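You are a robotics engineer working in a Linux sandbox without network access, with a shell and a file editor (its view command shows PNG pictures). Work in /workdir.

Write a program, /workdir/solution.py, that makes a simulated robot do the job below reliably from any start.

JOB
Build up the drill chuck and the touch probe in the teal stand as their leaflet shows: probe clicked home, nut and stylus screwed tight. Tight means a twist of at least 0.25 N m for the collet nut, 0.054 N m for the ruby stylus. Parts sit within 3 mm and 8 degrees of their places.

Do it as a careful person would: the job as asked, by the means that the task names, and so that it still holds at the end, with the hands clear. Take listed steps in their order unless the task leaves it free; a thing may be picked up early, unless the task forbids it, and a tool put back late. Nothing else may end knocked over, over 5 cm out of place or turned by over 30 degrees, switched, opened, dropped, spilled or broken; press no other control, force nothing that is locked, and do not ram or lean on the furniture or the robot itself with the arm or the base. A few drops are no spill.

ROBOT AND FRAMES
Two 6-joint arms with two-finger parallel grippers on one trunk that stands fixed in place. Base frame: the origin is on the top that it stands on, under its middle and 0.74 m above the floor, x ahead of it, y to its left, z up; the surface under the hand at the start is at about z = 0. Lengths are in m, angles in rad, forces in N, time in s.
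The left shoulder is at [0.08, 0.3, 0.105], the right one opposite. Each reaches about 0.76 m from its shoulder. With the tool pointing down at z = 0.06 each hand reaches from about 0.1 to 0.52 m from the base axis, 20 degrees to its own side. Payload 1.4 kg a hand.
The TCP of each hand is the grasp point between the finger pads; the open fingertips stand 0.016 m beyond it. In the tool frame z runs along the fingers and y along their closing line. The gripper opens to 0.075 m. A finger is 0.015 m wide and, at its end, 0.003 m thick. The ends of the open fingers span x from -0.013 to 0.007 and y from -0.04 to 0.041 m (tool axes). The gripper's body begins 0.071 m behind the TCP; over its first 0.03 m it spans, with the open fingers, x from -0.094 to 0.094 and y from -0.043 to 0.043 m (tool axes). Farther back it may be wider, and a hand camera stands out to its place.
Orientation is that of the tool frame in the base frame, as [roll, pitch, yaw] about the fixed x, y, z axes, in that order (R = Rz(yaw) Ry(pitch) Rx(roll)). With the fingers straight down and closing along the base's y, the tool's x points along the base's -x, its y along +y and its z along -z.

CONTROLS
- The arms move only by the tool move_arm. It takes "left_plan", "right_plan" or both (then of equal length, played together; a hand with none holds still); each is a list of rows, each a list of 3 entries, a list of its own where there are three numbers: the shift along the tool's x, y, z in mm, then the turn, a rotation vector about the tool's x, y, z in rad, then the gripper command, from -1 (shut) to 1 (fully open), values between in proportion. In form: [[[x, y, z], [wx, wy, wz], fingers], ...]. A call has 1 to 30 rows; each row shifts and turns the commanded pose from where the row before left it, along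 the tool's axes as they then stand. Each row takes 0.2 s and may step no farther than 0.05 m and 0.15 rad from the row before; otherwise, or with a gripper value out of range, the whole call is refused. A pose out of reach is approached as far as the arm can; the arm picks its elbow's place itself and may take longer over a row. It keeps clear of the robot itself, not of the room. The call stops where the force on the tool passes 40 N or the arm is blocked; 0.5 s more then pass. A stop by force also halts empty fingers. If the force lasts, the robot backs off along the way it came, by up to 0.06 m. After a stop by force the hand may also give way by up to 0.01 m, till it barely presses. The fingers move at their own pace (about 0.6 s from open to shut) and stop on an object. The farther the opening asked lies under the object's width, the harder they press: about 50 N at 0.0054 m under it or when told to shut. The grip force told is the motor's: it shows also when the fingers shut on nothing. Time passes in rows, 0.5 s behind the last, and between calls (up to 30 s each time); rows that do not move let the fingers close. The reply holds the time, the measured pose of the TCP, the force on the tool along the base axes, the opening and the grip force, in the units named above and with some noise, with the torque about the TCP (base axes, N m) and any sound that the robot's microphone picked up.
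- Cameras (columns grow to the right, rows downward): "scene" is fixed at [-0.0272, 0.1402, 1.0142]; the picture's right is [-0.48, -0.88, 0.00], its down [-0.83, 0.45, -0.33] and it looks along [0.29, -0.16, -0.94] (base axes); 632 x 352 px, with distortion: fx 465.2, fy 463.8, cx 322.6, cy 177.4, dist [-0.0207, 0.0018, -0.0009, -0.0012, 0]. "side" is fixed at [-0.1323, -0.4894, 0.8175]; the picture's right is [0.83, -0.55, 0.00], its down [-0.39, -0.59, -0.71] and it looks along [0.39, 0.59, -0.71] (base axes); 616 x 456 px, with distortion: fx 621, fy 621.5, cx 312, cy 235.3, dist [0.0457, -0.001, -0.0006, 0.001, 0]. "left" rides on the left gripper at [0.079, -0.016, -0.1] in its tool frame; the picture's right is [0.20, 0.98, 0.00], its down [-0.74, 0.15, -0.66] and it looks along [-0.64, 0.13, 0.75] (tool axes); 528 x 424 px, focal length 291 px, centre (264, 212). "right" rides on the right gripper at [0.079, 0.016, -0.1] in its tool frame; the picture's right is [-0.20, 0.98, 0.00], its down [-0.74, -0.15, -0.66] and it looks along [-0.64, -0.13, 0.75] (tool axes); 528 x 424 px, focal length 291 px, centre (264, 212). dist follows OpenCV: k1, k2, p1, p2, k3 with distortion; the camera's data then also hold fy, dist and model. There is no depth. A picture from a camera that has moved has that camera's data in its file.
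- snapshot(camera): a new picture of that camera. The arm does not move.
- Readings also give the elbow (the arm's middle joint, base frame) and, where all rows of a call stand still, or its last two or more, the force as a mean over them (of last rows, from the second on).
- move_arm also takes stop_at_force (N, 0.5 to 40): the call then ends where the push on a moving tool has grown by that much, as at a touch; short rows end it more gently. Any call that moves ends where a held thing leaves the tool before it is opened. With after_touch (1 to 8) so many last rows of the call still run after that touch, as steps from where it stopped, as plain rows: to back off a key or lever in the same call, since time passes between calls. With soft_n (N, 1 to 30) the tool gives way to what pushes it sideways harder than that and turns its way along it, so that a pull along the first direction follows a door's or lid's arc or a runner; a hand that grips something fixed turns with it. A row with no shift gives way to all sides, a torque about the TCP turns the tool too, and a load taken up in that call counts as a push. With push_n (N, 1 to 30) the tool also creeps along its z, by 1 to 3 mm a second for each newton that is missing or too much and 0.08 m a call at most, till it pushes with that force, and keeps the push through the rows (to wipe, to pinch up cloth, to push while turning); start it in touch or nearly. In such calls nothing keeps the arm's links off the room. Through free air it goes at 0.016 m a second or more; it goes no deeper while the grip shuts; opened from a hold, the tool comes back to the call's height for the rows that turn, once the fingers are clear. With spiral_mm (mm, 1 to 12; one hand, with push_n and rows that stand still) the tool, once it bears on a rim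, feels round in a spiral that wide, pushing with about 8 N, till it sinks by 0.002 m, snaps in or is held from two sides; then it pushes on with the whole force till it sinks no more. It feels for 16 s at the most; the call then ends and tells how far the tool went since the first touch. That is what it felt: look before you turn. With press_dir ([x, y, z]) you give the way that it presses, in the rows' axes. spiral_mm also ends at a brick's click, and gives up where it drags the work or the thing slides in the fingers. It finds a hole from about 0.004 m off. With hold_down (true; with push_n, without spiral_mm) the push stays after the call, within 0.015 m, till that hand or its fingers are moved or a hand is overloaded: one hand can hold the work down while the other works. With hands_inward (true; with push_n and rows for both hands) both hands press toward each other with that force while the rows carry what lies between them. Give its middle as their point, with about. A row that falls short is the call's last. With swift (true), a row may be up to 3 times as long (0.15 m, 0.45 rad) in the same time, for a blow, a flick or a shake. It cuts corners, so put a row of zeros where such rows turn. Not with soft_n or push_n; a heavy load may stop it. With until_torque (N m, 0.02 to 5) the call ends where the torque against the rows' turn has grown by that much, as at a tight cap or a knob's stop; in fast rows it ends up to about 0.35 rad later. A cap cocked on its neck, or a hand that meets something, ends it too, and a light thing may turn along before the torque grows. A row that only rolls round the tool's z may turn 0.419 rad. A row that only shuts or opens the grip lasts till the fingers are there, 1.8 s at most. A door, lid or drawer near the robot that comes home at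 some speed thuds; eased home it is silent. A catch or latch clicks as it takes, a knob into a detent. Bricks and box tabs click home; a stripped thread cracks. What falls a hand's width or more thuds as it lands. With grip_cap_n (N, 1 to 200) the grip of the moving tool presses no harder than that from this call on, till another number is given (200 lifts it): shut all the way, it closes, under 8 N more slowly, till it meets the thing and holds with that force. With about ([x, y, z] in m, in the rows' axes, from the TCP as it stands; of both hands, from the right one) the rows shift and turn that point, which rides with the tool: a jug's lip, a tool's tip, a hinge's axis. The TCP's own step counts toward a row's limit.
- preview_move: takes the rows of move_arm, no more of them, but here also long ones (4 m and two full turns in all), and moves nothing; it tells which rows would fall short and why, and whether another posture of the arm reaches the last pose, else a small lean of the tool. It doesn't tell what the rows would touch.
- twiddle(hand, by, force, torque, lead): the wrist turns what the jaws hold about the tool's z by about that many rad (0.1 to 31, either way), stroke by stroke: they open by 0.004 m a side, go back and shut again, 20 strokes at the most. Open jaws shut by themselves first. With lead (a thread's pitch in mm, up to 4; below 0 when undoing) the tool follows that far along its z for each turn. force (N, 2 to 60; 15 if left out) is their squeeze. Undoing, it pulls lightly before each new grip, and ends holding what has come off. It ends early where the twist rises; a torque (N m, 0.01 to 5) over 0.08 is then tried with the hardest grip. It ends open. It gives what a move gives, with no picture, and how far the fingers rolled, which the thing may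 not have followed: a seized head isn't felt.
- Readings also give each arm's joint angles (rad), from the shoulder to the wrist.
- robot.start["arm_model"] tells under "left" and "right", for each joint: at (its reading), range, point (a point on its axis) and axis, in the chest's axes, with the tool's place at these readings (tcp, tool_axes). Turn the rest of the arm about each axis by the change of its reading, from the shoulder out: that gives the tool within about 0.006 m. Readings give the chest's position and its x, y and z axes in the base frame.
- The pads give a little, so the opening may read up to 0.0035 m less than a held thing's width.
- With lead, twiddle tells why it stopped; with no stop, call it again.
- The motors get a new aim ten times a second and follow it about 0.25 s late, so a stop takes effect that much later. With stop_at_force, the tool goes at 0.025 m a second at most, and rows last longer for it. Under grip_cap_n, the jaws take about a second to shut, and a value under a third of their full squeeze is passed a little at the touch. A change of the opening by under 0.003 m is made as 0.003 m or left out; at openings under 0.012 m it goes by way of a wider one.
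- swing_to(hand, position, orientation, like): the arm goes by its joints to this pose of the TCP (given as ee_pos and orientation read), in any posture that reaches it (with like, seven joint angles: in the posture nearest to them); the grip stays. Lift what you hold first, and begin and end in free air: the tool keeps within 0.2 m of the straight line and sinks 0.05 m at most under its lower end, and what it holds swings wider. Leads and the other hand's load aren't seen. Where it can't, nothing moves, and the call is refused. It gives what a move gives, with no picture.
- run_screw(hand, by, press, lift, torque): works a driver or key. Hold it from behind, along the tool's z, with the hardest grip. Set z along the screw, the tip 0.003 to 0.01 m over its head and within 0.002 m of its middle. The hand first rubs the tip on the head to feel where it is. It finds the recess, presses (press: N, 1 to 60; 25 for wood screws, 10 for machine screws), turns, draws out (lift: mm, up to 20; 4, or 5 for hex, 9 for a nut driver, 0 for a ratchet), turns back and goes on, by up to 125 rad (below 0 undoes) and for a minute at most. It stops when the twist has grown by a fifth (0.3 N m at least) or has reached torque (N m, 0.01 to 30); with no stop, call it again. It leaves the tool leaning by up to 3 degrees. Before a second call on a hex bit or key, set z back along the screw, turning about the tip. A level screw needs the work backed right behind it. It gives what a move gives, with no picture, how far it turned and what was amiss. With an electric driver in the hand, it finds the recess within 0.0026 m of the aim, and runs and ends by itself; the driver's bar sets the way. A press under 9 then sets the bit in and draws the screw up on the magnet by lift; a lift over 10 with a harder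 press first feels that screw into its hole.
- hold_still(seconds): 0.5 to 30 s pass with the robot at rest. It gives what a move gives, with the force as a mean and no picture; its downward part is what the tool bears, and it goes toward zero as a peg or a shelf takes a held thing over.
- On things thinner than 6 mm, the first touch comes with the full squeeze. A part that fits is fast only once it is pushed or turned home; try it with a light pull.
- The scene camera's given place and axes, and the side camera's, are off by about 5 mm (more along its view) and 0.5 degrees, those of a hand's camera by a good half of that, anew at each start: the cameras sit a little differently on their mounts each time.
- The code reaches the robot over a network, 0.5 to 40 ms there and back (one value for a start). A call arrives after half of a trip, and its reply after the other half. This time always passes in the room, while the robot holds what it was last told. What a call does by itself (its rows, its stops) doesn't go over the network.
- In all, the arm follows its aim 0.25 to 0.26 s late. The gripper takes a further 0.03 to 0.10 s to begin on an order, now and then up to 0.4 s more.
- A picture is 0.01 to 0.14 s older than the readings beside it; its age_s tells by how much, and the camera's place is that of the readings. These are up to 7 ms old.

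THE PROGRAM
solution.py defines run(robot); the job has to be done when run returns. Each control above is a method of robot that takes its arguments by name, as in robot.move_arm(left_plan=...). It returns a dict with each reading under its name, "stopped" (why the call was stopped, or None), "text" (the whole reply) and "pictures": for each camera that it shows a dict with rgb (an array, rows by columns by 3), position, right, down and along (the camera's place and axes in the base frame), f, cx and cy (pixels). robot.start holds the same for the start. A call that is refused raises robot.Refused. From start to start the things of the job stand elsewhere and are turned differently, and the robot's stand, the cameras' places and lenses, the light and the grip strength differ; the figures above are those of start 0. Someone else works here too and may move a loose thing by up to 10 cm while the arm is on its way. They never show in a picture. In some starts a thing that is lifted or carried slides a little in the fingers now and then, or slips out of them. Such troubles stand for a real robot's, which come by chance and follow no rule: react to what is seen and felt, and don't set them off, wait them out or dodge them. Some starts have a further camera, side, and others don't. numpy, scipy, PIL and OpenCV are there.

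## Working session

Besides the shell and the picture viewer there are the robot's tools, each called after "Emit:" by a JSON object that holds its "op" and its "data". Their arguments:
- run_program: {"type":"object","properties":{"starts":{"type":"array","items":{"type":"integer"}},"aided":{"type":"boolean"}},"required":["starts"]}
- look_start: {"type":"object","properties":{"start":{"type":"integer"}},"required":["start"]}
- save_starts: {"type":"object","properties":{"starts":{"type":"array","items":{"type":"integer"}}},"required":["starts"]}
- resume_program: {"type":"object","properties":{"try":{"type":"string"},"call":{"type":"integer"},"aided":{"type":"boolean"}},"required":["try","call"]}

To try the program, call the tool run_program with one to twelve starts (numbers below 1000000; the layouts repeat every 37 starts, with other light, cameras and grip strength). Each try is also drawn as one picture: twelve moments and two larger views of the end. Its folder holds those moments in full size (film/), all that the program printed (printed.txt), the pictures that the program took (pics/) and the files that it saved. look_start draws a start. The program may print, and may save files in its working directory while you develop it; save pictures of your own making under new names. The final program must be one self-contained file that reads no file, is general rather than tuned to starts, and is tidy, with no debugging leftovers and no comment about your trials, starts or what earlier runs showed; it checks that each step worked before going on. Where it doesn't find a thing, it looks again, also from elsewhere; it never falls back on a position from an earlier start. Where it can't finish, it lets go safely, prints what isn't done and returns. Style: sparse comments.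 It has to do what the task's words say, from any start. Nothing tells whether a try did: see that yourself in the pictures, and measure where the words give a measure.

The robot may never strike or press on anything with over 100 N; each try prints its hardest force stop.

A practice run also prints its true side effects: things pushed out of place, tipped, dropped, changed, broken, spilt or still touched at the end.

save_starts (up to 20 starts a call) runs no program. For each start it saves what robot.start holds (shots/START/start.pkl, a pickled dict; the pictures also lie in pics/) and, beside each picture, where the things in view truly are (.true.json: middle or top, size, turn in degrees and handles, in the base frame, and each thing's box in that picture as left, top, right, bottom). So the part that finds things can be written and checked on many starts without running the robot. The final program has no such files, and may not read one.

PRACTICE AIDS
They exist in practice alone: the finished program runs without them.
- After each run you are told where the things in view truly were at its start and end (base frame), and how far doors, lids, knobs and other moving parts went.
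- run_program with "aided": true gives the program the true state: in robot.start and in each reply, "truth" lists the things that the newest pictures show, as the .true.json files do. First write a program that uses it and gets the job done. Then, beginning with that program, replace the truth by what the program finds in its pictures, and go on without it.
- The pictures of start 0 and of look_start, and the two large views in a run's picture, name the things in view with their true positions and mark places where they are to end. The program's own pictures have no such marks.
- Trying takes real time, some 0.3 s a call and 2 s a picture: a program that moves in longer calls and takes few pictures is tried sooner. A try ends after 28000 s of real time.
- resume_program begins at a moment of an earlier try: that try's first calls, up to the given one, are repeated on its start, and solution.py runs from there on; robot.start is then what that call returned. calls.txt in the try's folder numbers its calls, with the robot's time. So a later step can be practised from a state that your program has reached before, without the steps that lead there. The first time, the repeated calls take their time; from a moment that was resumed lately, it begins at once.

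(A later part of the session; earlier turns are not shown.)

View /workdir/tmp/l.png

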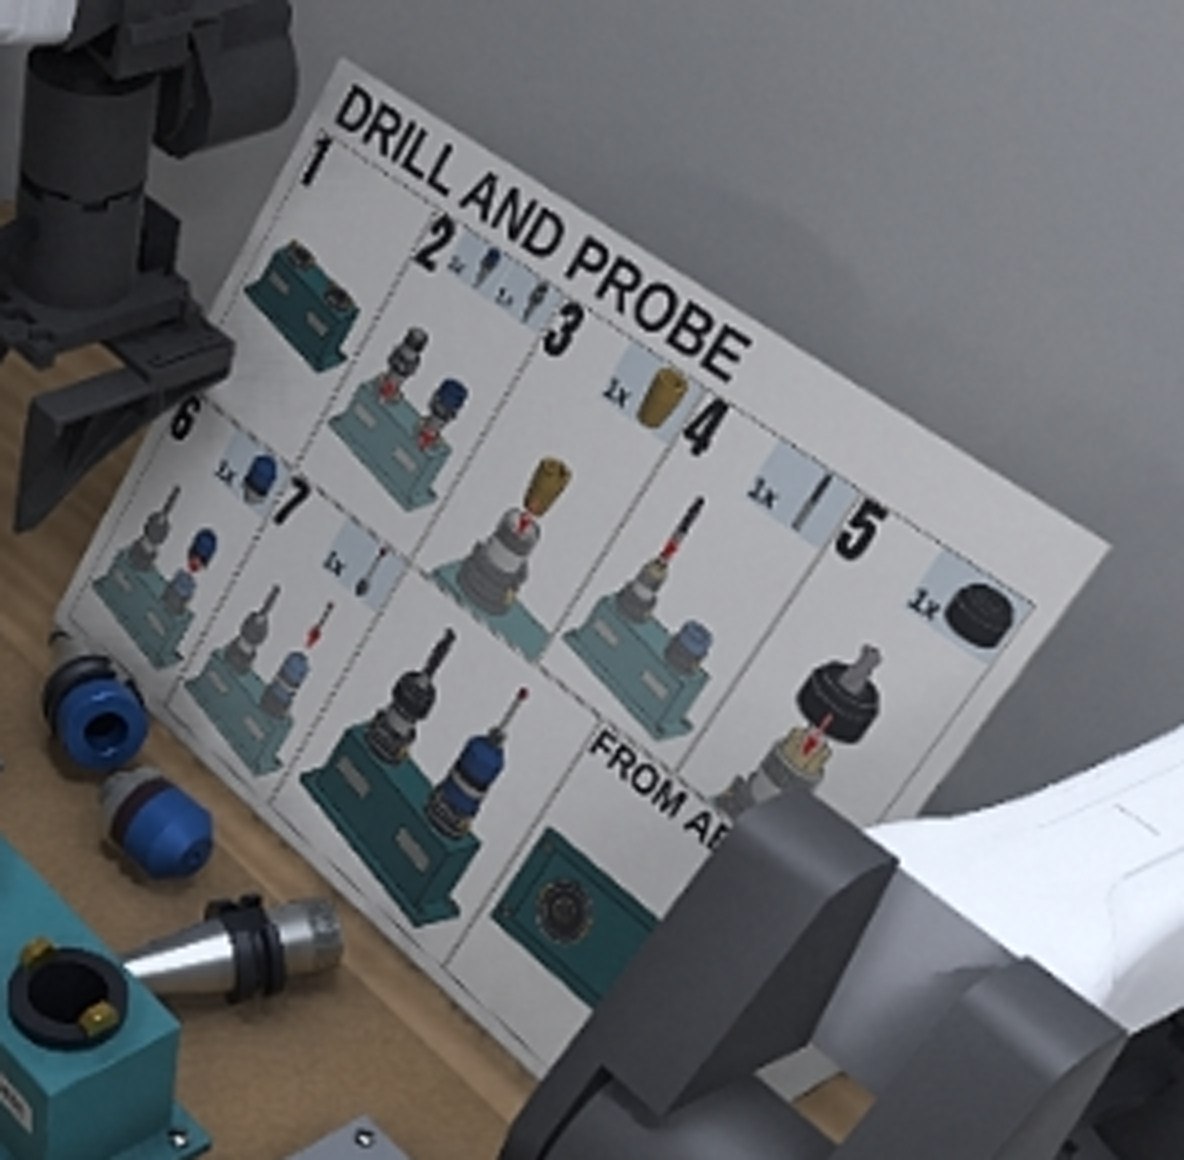

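View /workdir/tmp/l2.png

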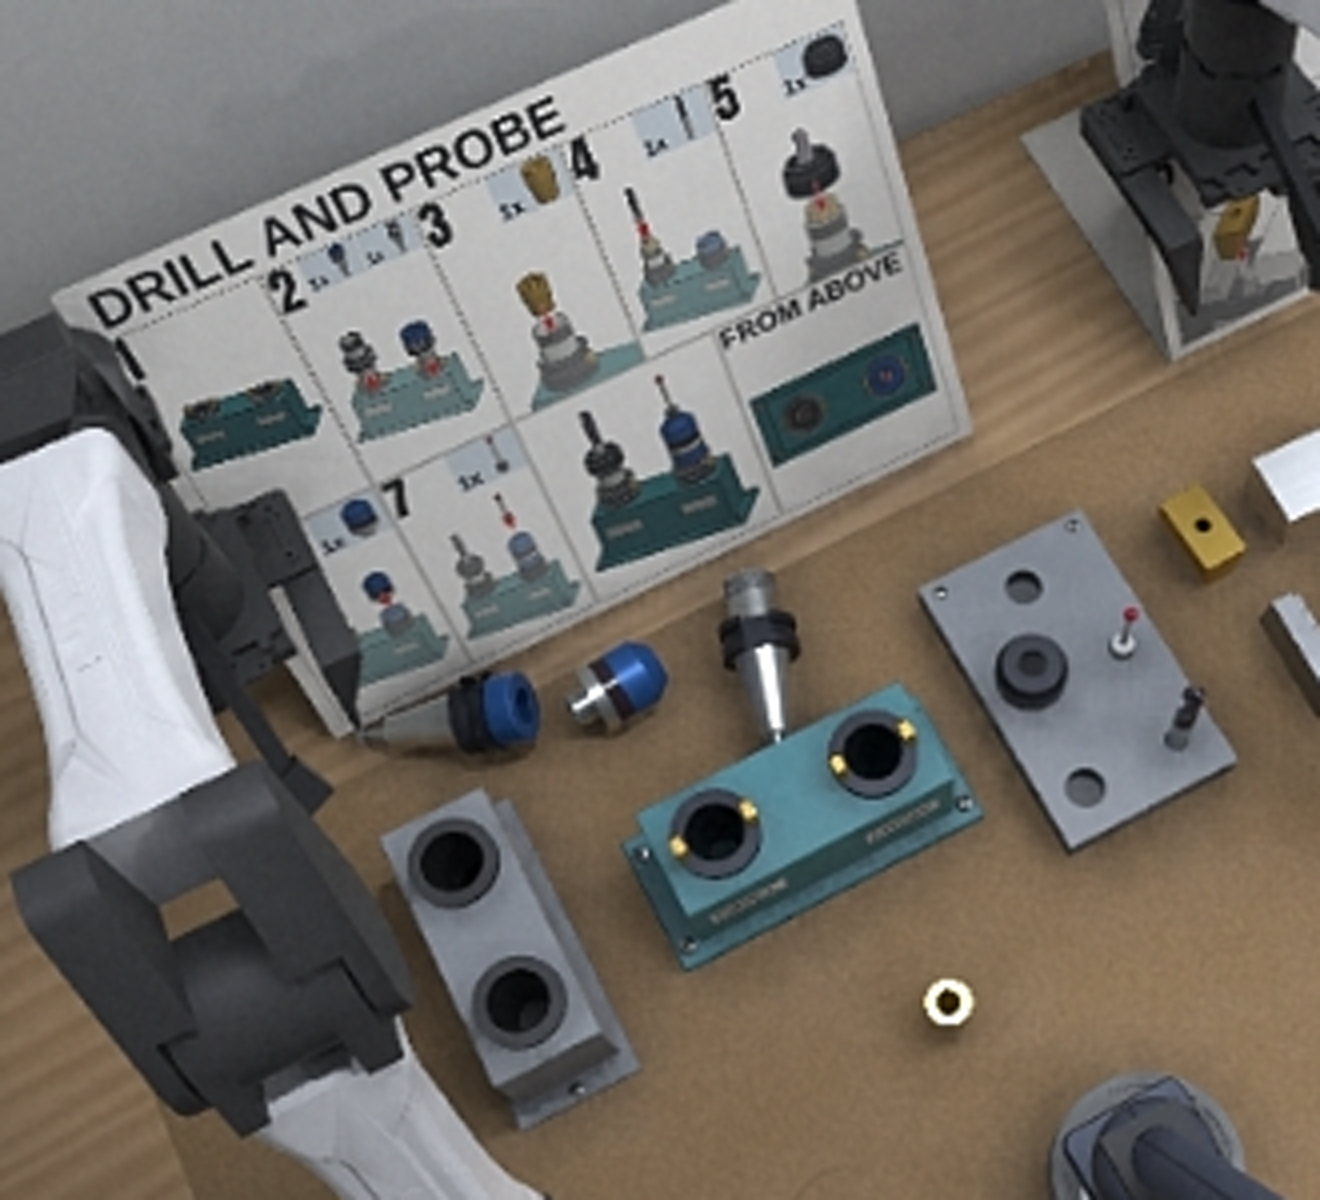

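```bash
cd /workdir; cat > tmp/a.py <<'E'
import pickle, cv2, numpy as np, json, glob
names=['collet chuck','probe shank','touch probe','gold collet','twist drill','collet nut','ruby stylus']
for n in names+['leaflet']:
    print(n)
    for i in range(40):
        T={}
        for f in glob.glob(f'shots/{i}/pics/*.true.json'):
            for t in json.load(open(f))['things']:
                if t['name']=='leaflet' and t['centre'][1]<-0.3: continue
                T[t['name']]=t
        t=T.get(n)
        if n in names[4:]+['leaflet'] and i>9: continue
        print(' ',i,(t['centre'],t['yaw'],t['tilt']) if t else None, end='' if i%2==0 else '\n')
for i in range(40):
    s=pickle.load(open(f'shots/{i}/start.pkl','rb'))
    print(i,[ (k,v['rgb'].shape[:2],v['f']) for k,v in s['pictures'].items() if k!='right'], s['pictures']['scene']['position'])
ims=[]
for k in range(2):
    ims=[cv2.resize(cv2.imread(f'shots/{i}/pics/000_scene.png'),(632,352)) for i in range(k*12,k*12+12)]
    cv2.imwrite(f'tmp/m{k}.png',np.vstack([np.hstack(ims[r*3:r*3+3]) for r in range(4)]))
E
python3 tmp/a.py
```

```text
collet chuck
  0 ([0.347, 0.047, 0.022], 165.0, 90)  1 ([0.334, 0.361, 0.022], -171.0, 90)
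  2 ([0.368, 0.175, 0.021], -38.0, 85)  3 ([0.122, 0.168, 0.019], 24.0, 76)
  4 ([0.362, 0.154, 0.022], -124.0, 90)  5 ([0.349, 0.193, 0.023], -117.0, 90)
  6 ([0.33, 0.241, 0.022], -109.0, 90)  7 ([0.123, 0.165, 0.022], -162.0, 90)
  8 ([0.155, 0.19, 0.022], -98.0, 90)  9 ([0.359, -0.082, 0.022], 121.0, 90)
  10 ([0.3, 0.302, 0.022], 2.0, 90)  11 ([0.374, 0.074, 0.022], 74.0, 90)
  12 ([0.364, 0.088, 0.023], -79.0, 90)  13 ([0.348, 0.373, 0.022], -112.0, 90)
  14 ([0.137, 0.544, 0.022], -116.0, 90)  15 ([0.153, -0.048, 0.023], 128.0, 90)
  16 ([0.229, 0.485, 0.023], -75.0, 90)  17 ([0.122, -0.02, 0.02], -122.0, 75)
  18 ([0.248, 0.505, 0.022], 14.0, 90)  19 ([0.151, 0.061, 0.022], -13.0, 90)
  20 ([0.329, 0.303, 0.022], -171.0, 90)  21 ([0.333, 0.178, 0.022], 159.0, 90)
  22 ([0.295, 0.31, 0.022], 3.0, 90)  23 ([0.246, 0.376, 0.022], -141.0, 90)
  24 ([0.117, 0.165, 0.022], 16.0, 90)  25 ([0.223, 0.311, 0.022], 18.0, 90)
  26 ([0.319, 0.222, 0.022], 170.0, 90)  27 ([0.357, 0.091, 0.022], -37.0, 90)
  28 ([0.156, 0.08, 0.02], 66.0, 75)  29 ([0.144, 0.006, 0.022], 177.0, 90)
  30 ([0.146, 0.038, 0.022], -99.0, 90)  31 ([0.326, 0.204, 0.022], -2.0, 90)
  32 ([0.125, 0.088, 0.022], -87.0, 90)  33 ([0.308, 0.251, 0.022], 101.0, 90)
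  34 ([0.234, 0.408, 0.019], -6.0, 76)  35 ([0.312, 0.181, 0.022], 9.0, 90)
  36 ([0.415, 0.008, 0.023], 19.0, 90)  37 ([0.347, 0.047, 0.022], 165.0, 90)
  38 ([0.334, 0.361, 0.022], -171.0, 90)  39 ([0.368, 0.175, 0.021], -38.0, 85)
probe shank
  0 ([0.409, 0.224, 0.018], 171.0, 75)  1 ([0.331, 0.089, 0.02], -50.0, 84)
  2 ([0.363, 0.075, 0.02], 86.0, 84)  3 ([0.169, 0.11, 0.02], -62.0, 84)
  4 ([0.406, 0.249, 0.018], 23.0, 76)  5 ([0.226, 0.419, 0.02], 169.0, 84)
  6 ([0.342, 0.121, 0.02], -105.0, 84)  7 ([0.352, -0.011, 0.02], 27.0, 84)
  8 ([0.161, 0.052, 0.02], -125.0, 84)  9 ([0.15, 0.166, 0.02], 66.0, 84)
  10 ([0.156, 0.136, 0.02], 155.0, 84)  11 ([0.177, 0.093, 0.02], 99.0, 84)
  12 ([0.153, 0.152, 0.022], -53.0, 90)  13 ([0.194, 0.537, 0.02], -130.0, 84)
  14 ([0.406, 0.368, 0.052], -9.0, 180)  15 ([0.351, -0.006, 0.02], 0.0, 84)
  16 ([0.123, 0.509, 0.02], 106.0, 84)  17 ([0.347, 0.149, 0.02], -46.0, 84)
  18 ([0.372, 0.358, 0.018], 141.0, 75)  19 ([0.332, 0.112, 0.02], -37.0, 84)
  20 ([0.141, 0.238, 0.018], -19.0, 75)  21 ([0.176, 0.047, 0.02], -91.0, 84)
  22 ([0.334, 0.025, 0.02], 90.0, 84)  23 ([0.371, 0.234, 0.02], 9.0, 84)
  24 ([0.342, -0.074, 0.018], -45.0, 75)  25 ([0.397, -0.038, 0.023], 173.0, 90)
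  26 ([0.203, 0.226, 0.02], 20.0, 84)  27 ([0.375, 0.255, 0.02], 9.0, 84)
  28 ([0.114, 0.133, 0.017], 7.0, 76)  29 ([0.162, 0.175, 0.02], -135.0, 84)
  30 ([0.258, 0.296, 0.018], -88.0, 75)  31 ([0.357, -0.123, 0.022], -147.0, 90)
  32 ([0.332, 0.101, 0.022], -100.0, 90)  33 ([0.197, 0.227, 0.02], 140.0, 84)
  34 ([0.361, 0.089, 0.02], 116.0, 84)  35 ([0.325, 0.004, 0.02], 49.0, 84)
  36 ([0.196, 0.076, 0.017], -104.0, 76)  37 ([0.409, 0.224, 0.018], 171.0, 75)
  38 ([0.331, 0.089, 0.02], -50.0, 84)  39 ([0.363, 0.075, 0.02], 86.0, 84)
touch probe
  0 ([0.38, 0.127, 0.02], 4.0, 90)  1 ([0.368, 0.198, 0.02], 58.0, 90)
  2 ([0.172, 0.144, 0.02], 100.0, 90)  3 ([0.351, -0.027, 0.02], -49.0, 90)
  4 ([0.353, -0.033, 0.02], 64.0, 90)  5 ([0.163, 0.204, 0.02], 5.0, 90)
  6 ([0.058, 0.109, 0.02], -150.0, 90)  7 ([0.346, 0.11, 0.02], -102.0, 90)
  8 ([0.352, -0.074, 0.02], -120.0, 90)  9 ([0.304, 0.081, 0.02], -130.0, 90)
  10 ([0.368, 0.089, 0.02], 44.0, 90)  11 ([0.161, -0.212, 0.02], -105.0, 90)
  12 ([0.402, -0.105, 0.02], -90.0, 90)  13 ([0.087, 0.142, 0.02], -56.0, 90)
  14 ([0.359, 0.293, 0.02], -19.0, 90)  15 ([0.099, 0.142, 0.02], 24.0, 90)
  16 ([0.373, 0.298, 0.02], 6.0, 90)  17 ([0.077, 0.159, 0.02], -19.0, 90)
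  18 ([0.355, 0.238, 0.02], -100.0, 90)  19 ([0.104, -0.048, 0.02], -56.0, 90)
  20 ([0.327, 0.052, 0.02], 143.0, 90)  21 ([0.026, -0.114, 0.02], 154.0, 90)
  22 ([0.194, 0.08, 0.02], -173.0, 90)  23 ([0.365, 0.119, 0.02], 110.0, 90)
  24 ([0.119, 0.002, 0.02], -16.0, 90)  25 ([0.132, 0.095, 0.02], 91.0, 90)
  26 ([0.356, -0.085, 0.02], -25.0, 90)  27 ([0.382, -0.183, 0.02], 107.0, 90)
  28 ([0.376, -0.183, 0.02], -95.0, 90)  29 ([0.258, 0.192, 0.02], 83.0, 90)
  30 ([0.359, 0.11, 0.02], -153.0, 90)  31 ([0.174, -0.101, 0.02], -169.0, 90)
  32 ([0.094, -0.053, 0.02], -74.0, 90)  33 ([0.069, -0.154, 0.02], -107.0, 90)
  34 ([0.099, 0.136, 0.02], -17.0, 90)  35 ([0.186, 0.029, 0.02], -47.0, 90)
  36 ([0.354, 0.108, 0.02], -11.0, 90)  37 ([0.38, 0.127, 0.02], 4.0, 90)
  38 ([0.368, 0.198, 0.02], 58.0, 90)  39 ([0.172, 0.144, 0.02], 100.0, 90)
gold collet
  0 ([0.127, 0.047, 0.016], -58.0, 0)  1 ([0.126, -0.058, 0.016], 114.0, 0)
  2 ([0.112, -0.121, 0.016], -25.0, 0)  3 ([0.375, 0.179, 0.016], 25.0, 0)
  4 ([0.156, 0.033, 0.016], 6.0, 0)  5 ([0.364, 0.098, 0.016], -148.0, 0)
  6 ([0.137, 0.099, 0.016], -46.0, 0)  7 ([0.175, -0.013, 0.016], -99.0, 0)
  8 ([0.371, -0.157, 0.016], -30.0, 0)  9 ([0.121, -0.082, 0.016], 37.0, 0)
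  10 ([0.36, 0.163, 0.016], 112.0, 0)  11 ([0.388, -0.175, 0.016], 152.0, 0)
  12 ([0.18, 0.011, 0.016], 163.0, 0)  13 ([0.167, 0.28, 0.016], 145.0, 0)
  14 ([0.386, 0.193, 0.016], -51.0, 0)  15 ([0.393, -0.078, 0.016], 98.0, 0)
  16 ([0.116, 0.153, 0.016], 53.0, 0)  17 ([0.332, 0.039, 0.016], 78.0, 0)
  18 ([0.379, 0.159, 0.016], -161.0, 0)  19 ([0.36, 0.01, 0.016], -163.0, 0)
  20 ([0.314, -0.022, 0.016], 59.0, 0)  21 ([0.053, 0.101, 0.016], -83.0, 0)
  22 ([0.073, 0.077, 0.016], -143.0, 0)  23 ([0.381, 0.016, 0.016], -27.0, 0)
  24 ([0.093, -0.032, 0.016], -109.0, 0)  25 ([0.116, -0.233, 0.016], 11.0, 0)
  26 ([0.127, -0.128, 0.016], 72.0, 0)  27 ([0.114, 0.151, 0.016], 67.0, 0)
  28 ([0.157, 0.027, 0.016], 144.0, 0)  29 ([0.344, 0.17, 0.016], -68.0, 0)
  30 ([0.154, 0.178, 0.016], 62.0, 0)  31 ([0.349, 0.068, 0.016], -169.0, 0)
  32 ([-0.003, -0.149, 0.016], 125.0, 0)  33 ([0.174, 0.038, 0.016], 177.0, 0)
  34 ([0.141, 0.178, 0.016], -124.0, 0)  35 ([0.045, -0.09, 0.016], 113.0, 0)
  36 ([0.086, -0.148, 0.016], -146.0, 0)  37 ([0.127, 0.047, 0.016], -58.0, 0)
  38 ([0.126, -0.058, 0.016], 114.0, 0)  39 ([0.112, -0.121, 0.016], -25.0, 0)
twist drill
  0 ([0.199, -0.14, 0.052], -90.0, 0)  1 ([0.199, -0.14, 0.052], -90.0, 0)
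  2 ([0.199, -0.14, 0.052], -90.0, 0)  3 ([0.199, -0.14, 0.052], -90.0, 0)
  4 ([0.199, -0.14, 0.052], -90.0, 0)  5 ([0.199, -0.04, 0.052], -90.0, 0)
  6 ([0.199, -0.04, 0.052], -90.0, 0)  7 ([0.199, -0.19, 0.052], -90.0, 0)
  8 ([0.199, -0.24, 0.052], -90.0, 0)  9 ([0.199, -0.24, 0.052], -90.0, 0)
collet nut
  0 ([0.271, -0.085, 0.032], -100.0, 0)  1 ([0.269, -0.089, 0.032], -97.0, 0)
  2 ([0.265, -0.083, 0.032], -80.0, 0)  3 ([0.254, -0.084, 0.032], -82.0, 0)
  4 ([0.251, -0.086, 0.032], -98.0, 0)  5 ([0.253, 0.017, 0.032], -91.0, 0)
  6 ([0.275, 0.009, 0.032], -85.0, 0)  7 ([0.251, -0.143, 0.032], -82.0, 0)
  8 ([0.259, -0.181, 0.032], -83.0, 0)  9 ([0.262, -0.186, 0.032], -96.0, 0)
ruby stylus
  0 ([0.261, -0.14, 0.047], -90.0, 0)  1 ([0.261, -0.14, 0.047], -90.0, 0)
  2 ([0.261, -0.14, 0.047], -90.0, 0)  3 ([0.261, -0.14, 0.047], -90.0, 0)
  4 ([0.261, -0.14, 0.047], -90.0, 0)  5 ([0.261, -0.04, 0.047], -90.0, 0)
  6 ([0.261, -0.04, 0.047], -90.0, 0)  7 ([0.261, -0.19, 0.047], -90.0, 0)
  8 ([0.261, -0.24, 0.047], -90.0, 0)  9 ([0.261, -0.24, 0.047], -90.0, 0)
leaflet
  0 ([0.53, 0.072, 0.133], -90.0, 0)  1 ([0.528, 0.075, 0.133], -91.0, 0)
  2 ([0.507, 0.095, 0.133], -96.0, 0)  3 ([0.517, 0.14, 0.133], -88.0, 0)
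  4 ([0.548, 0.058, 0.133], -92.0, 0)  5 ([0.512, 0.235, 0.133], -86.0, 0)
  6 ([0.517, 0.16, 0.133], -90.0, 0)  7 ([0.525, 0.006, 0.133], -92.0, 0)
  8 ([0.516, -0.052, 0.133], -92.0, 0)  9 ([0.522, 0.015, 0.133], -90.0, 0)
0 [('scene', (352, 632), 465.2), ('left', (424, 528), 290.7), ('side', (456, 616), 621.0)] [-0.0272  0.1402  1.0142]
1 [('scene', (352, 632), 379.9), ('left', (424, 528), 290.7), ('side', (456, 616), 453.7)] [ 0.0118 -0.1377  1.0471]
2 [('scene', (352, 632), 465.2), ('left', (424, 528), 290.7), ('side', (456, 616), 621.0)] [-0.0882  0.1294  0.9722]
3 [('scene', (352, 632), 386.3), ('left', (424, 528), 290.7), ('side', (456, 616), 621.0)] [ 0.008  -0.0721  1.0381]
4 [('scene', (352, 632), 465.2), ('left', (424, 528), 290.7), ('side', (456, 616), 621.0)] [0.0221 0.1083 1.0328]
5 [('scene', (352, 632), 465.2), ('left', (424, 528), 290.7), ('side', (456, 616), 621.0)] [-0.1905  0.0173  1.3795]
6 [('scene', (352, 632), 465.2), ('left', (424, 528), 290.7), ('side', (456, 616), 621.0)] [-0.1225 -0.161   0.9944]
7 [('scene', (352, 632), 366.2), ('left', (424, 528), 290.7), ('side', (456, 616), 621.0)] [-0.0785  0.1317  1.0119]
8 [('scene', (352, 632), 378.1), ('left', (424, 528), 290.7), ('side', (456, 616), 621.0)] [-0.0479  0.0626  1.0135]
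9 [('scene', (352, 632), 431.4), ('left', (424, 528), 290.7), ('side', (456, 616), 505.8)] [ 0.0325 -0.0998  1.0067]
10 [('scene', (352, 632), 390.5), ('left', (424, 528), 290.7), ('side', (456, 616), 621.0)] [ 0.0251 -0.2458  0.9827]
11 [('scene', (352, 632), 465.2), ('left', (424, 528), 290.7), ('side', (456, 616), 593.2)] [-0.152  -0.1465  1.3205]
12 [('scene', (352, 632), 401.2), ('left', (424, 528), 290.7), ('side', (456, 616), 621.0)] [ 0.0341 -0.2894  0.9744]
13 [('scene', (352, 632), 465.2), ('left', (424, 528), 290.7), ('side', (456, 616), 621.0)] [ 0.1799 -0.2047  1.4501]
14 [('scene', (352, 632), 316.5), ('left', (424, 528), 290.7), ('side', (456, 616), 621.0)] [ 0.1292 -0.0515  1.147 ]
15 [('scene', (352, 632), 464.2), ('left', (424, 528), 290.7), ('side', (456, 616), 621.0)] [0.0014 0.129  1.0193]
16 [('scene', (352, 632), 465.2), ('left', (424, 528), 290.7), ('side', (456, 616), 621.0)] [-0.0837  0.0696  1.4905]
17 [('scene', (352, 632), 449.6), ('left', (424, 528), 290.7), ('side', (456, 616), 621.0)] [-0.1383 -0.0351  0.956 ]
18 [('scene', (352, 632), 307.1), ('left', (424, 528), 290.7), ('side', (456, 616), 602.0)] [0.3417 0.0698 1.1119]
19 [('scene', (352, 632), 455.4), ('left', (424, 528), 290.7), ('side', (456, 616), 621.0)] [-0.0885  0.1065  0.9867]
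20 [('scene', (352, 632), 434.5), ('left', (424, 528), 290.7), ('side', (456, 616), 621.0)] [-0.0588 -0.201   0.9959]
21 [('scene', (352, 632), 412.6), ('left', (424, 528), 290.7), ('side', (456, 616), 621.0)] [-0.0919 -0.1797  0.9579]
22 [('scene', (352, 632), 410.4), ('left', (424, 528), 290.7), ('side', (456, 616), 621.0)] [-0.1143 -0.077   0.9863]
23 [('scene', (352, 632), 311.6), ('left', (424, 528), 290.7), ('side', (456, 616), 621.0)] [ 0.2615 -0.1446  1.0536]
24 [('scene', (352, 632), 392.7), ('left', (424, 528), 290.7), ('side', (456, 616), 621.0)] [0.0139 0.0433 1.0399]
25 [('scene', (352, 632), 465.2), ('left', (424, 528), 290.7), ('side', (456, 616), 621.0)] [-0.151   0.0238  0.9769]
26 [('scene', (352, 632), 434.4), ('left', (424, 528), 290.7), ('side', (456, 616), 621.0)] [0.0253 0.0448 1.0086]
27 [('scene', (352, 632), 465.2), ('left', (424, 528), 290.7), ('side', (456, 616), 621.0)] [-0.0382  0.1153  1.0188]
28 [('scene', (352, 632), 465.2), ('left', (424, 528), 290.7), ('side', (456, 616), 547.6)] [-0.1157  0.0213  0.9662]
29 [('scene', (352, 632), 465.2), ('left', (424, 528), 290.7), ('side', (456, 616), 621.0)] [-0.116  -0.5466  0.8059]
30 [('scene', (352, 632), 309.6), ('left', (424, 528), 290.7), ('side', (456, 616), 608.8)] [ 0.255  -0.0815  1.0377]
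31 [('scene', (352, 632), 465.2), ('left', (424, 528), 290.7), ('side', (456, 616), 621.0)] [-0.0849  0.018   0.9774]
32 [('scene', (352, 632), 440.0), ('left', (424, 528), 290.7), ('side', (456, 616), 621.0)] [ 0.0639 -0.0014  1.0185]
33 [('scene', (352, 632), 465.2), ('left', (424, 528), 290.7), ('side', (456, 616), 621.0)] [-0.0127  0.0344  1.0087]
34 [('scene', (352, 632), 465.2), ('left', (424, 528), 290.7), ('side', (456, 616), 621.0)] [-0.0248  0.031   1.0623]
35 [('scene', (352, 632), 465.2), ('left', (424, 528), 290.7), ('side', (456, 616), 621.0)] [0.0042 0.1492 0.997 ]
36 [('scene', (352, 632), 465.2), ('left', (424, 528), 290.7), ('side', (456, 616), 618.5)] [-0.0019  0.1944  0.9656]
37 [('scene', (352, 632), 465.2), ('left', (424, 528), 290.7), ('side', (456, 616), 621.0)] [-0.0259  0.0718  1.0235]
38 [('scene', (352, 632), 465.2), ('left', (424, 528), 290.7), ('side', (456, 616), 621.0)] [-0.1868 -0.2762  1.3308]
39 [('scene', (352, 632), 465.2), ('left', (424, 528), 290.7), ('side', (456, 616), 621.0)] [-0.0129 -0.0031  1.006 ]
```

View /workdir/tmp/m0.png

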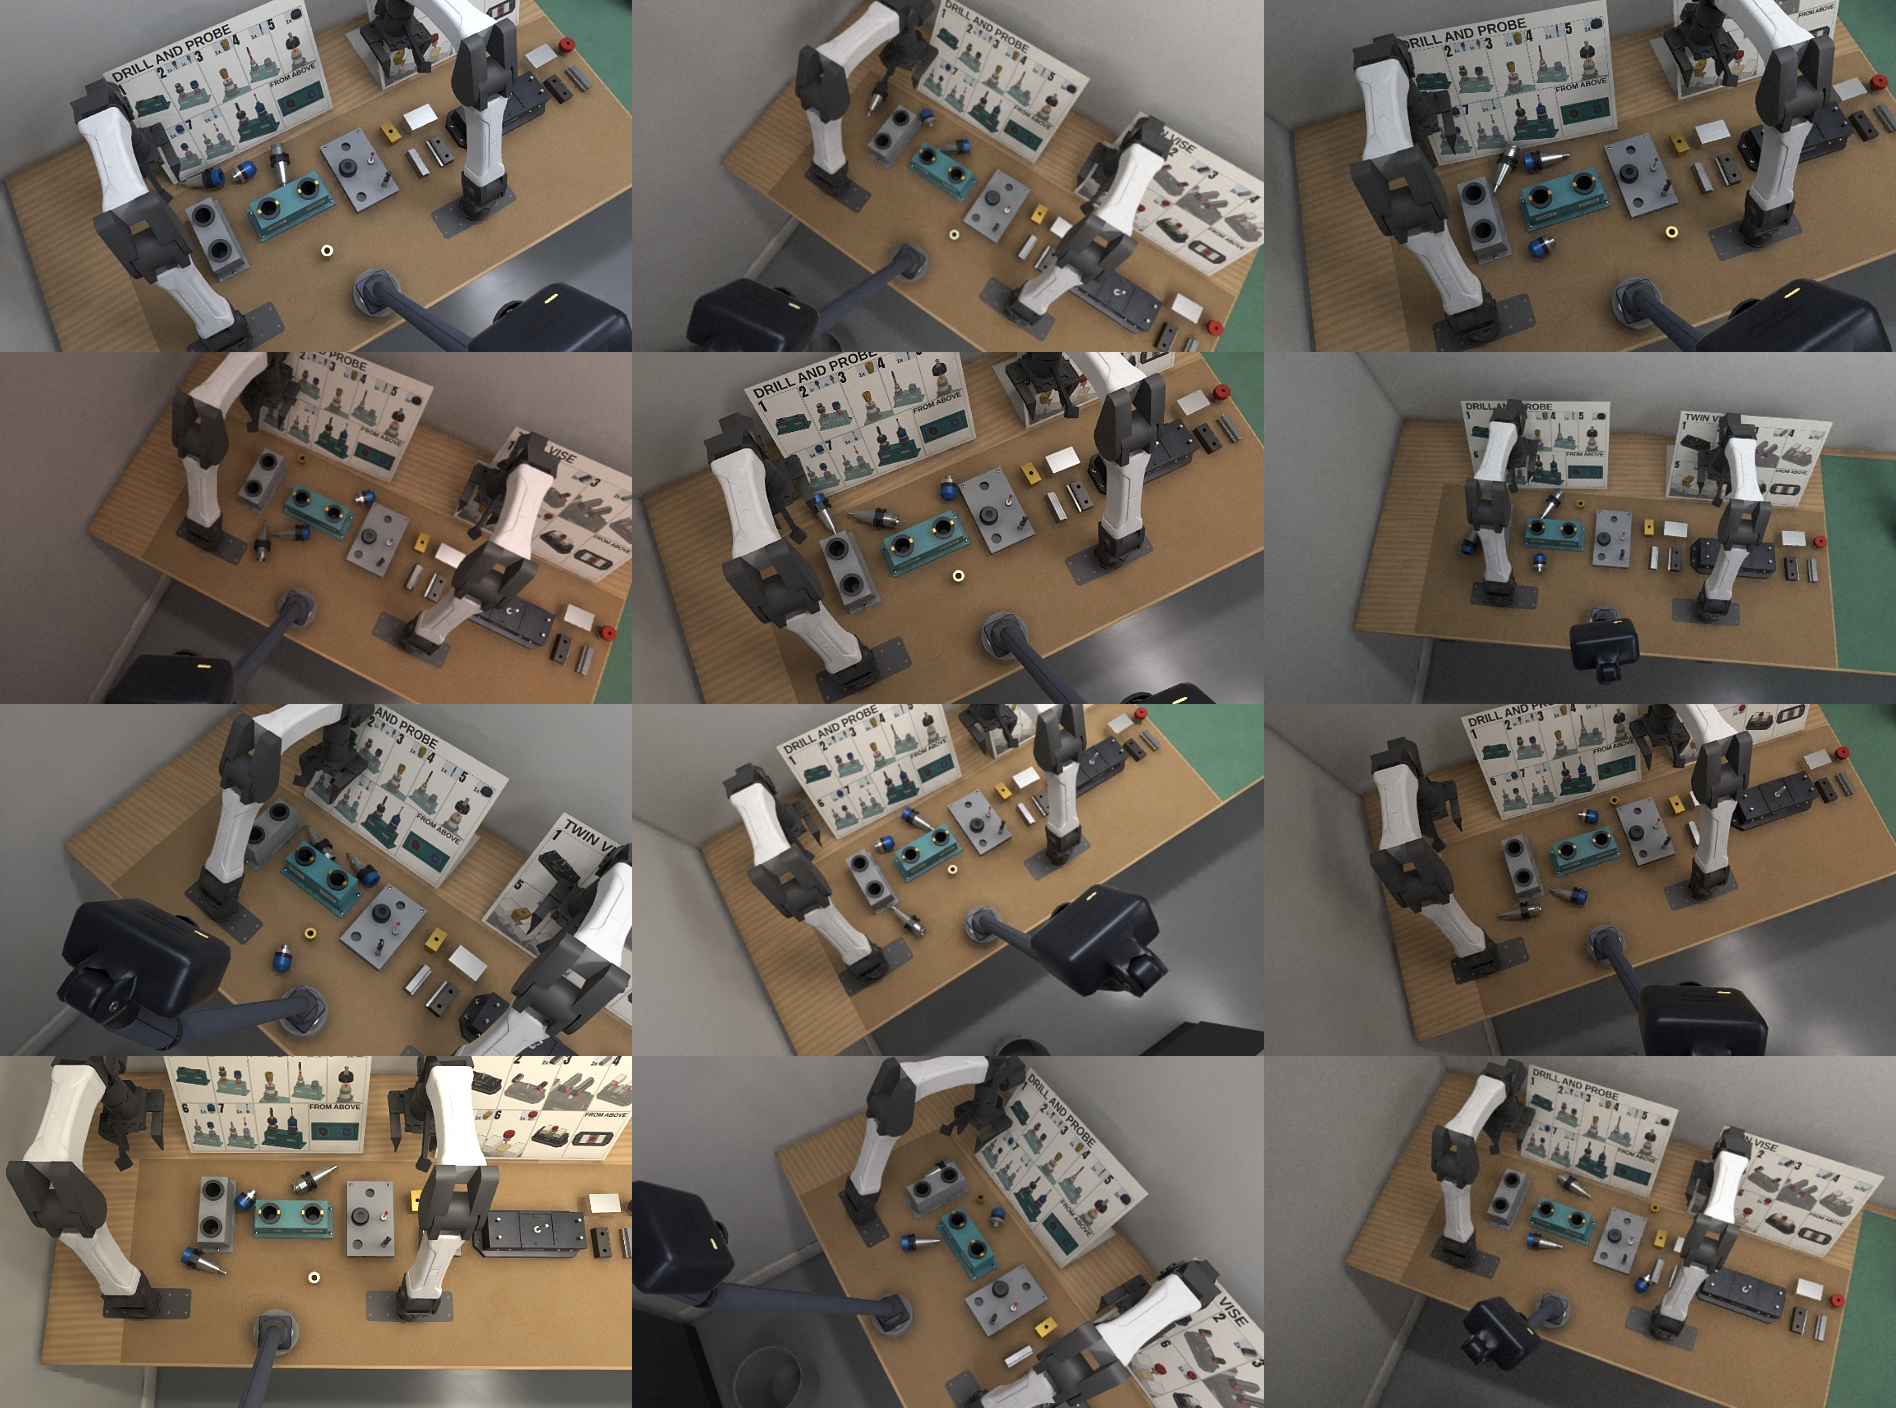

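```bash
cd /workdir; cat > tmp/a.py <<'E'
import pickle, cv2, numpy as np, json, glob
def proj(c,P):
    d=P-c['position']; x=d@c['right'];y=d@c['down'];z=d@c['along']
    x=x/z;y=y/z
    k1,k2,p1,p2,k3=c.get('dist',np.zeros(5))
    r2=x*x+y*y; g=1+k1*r2+k2*r2*r2+k3*r2**3
    xd=x*g+2*p1*x*y+p2*(r2+2*x*x); yd=y*g+p1*(r2+2*y*y)+2*p2*x*y
    return np.stack([c['f']*xd+c['cx'],c.get('fy',c['f'])*yd+c['cy']],-1)
X,Y=np.meshgrid(np.arange(0.52,-0.08,-0.002),np.arange(0.62,-0.36,-0.002),indexing='ij')
P=np.stack([X,Y,X*0+0.02],-1)
ims=[]
for i in range(12,37):
    s=pickle.load(open(f'shots/{i}/start.pkl','rb'))
    c=s['pictures']['scene']; uv=proj(c,P).astype(np.float32)
    im=cv2.remap(c['rgb'][...,::-1].copy(),uv[...,0],uv[...,1],cv2.INTER_CUBIC)
    cv2.putText(im,str(i),(5,20),0,0.7,(0,255,255),2); ims.append(im)
ims.append(ims[0]*0);ims+= [ims[-1]]*2
cv2.imwrite('tmp/m0.png',np.vstack([np.hstack(ims[r*4:r*4+4]) for r in range(7)]))
for i in range(37):
    for f in glob.glob(f'shots/{i}/pics/*scene.true.json'):
        print(i,[t['centre'][:2] for t in json.load(open(f))['things'] if t['name']=='twist drill'],end=';')
E
python3 tmp/a.py
```

```text
0 [[0.199, -0.14]];1 [[0.199, -0.14]];2 [[0.199, -0.14]];3 [[0.199, -0.14]];4 [[0.199, -0.14]];5 [[0.199, -0.04]];6 [[0.199, -0.04]];7 [[0.199, -0.19]];8 [[0.199, -0.24]];9 [[0.199, -0.24]];10 [[0.199, -0.14]];11 [[0.199, -0.14]];12 [[0.199, -0.14]];13 [[0.199, 0.06]];14 [[0.199, 0.16]];15 [[0.199, -0.14]];16 [[0.199, 0.16]];17 [[0.199, -0.14]];18 [[0.199, 0.06]];19 [[0.199, -0.19]];20 [[0.199, -0.14]];21 [[0.199, -0.14]];22 [[0.199, -0.14]];23 [[0.199, -0.09]];24 [[0.199, -0.19]];25 [[0.199, -0.14]];26 [[0.199, -0.24]];27 [[0.199, -0.19]];28 [[0.199, -0.24]];29 [[0.199, -0.14]];30 [[0.199, -0.14]];31 [[0.199, -0.24]];32 [[0.199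, -0.14]];33 [[0.199, -0.24]];34 [[0.199, -0.04]];35 [[0.199, -0.14]];36 [[0.199, -0.14]];
```

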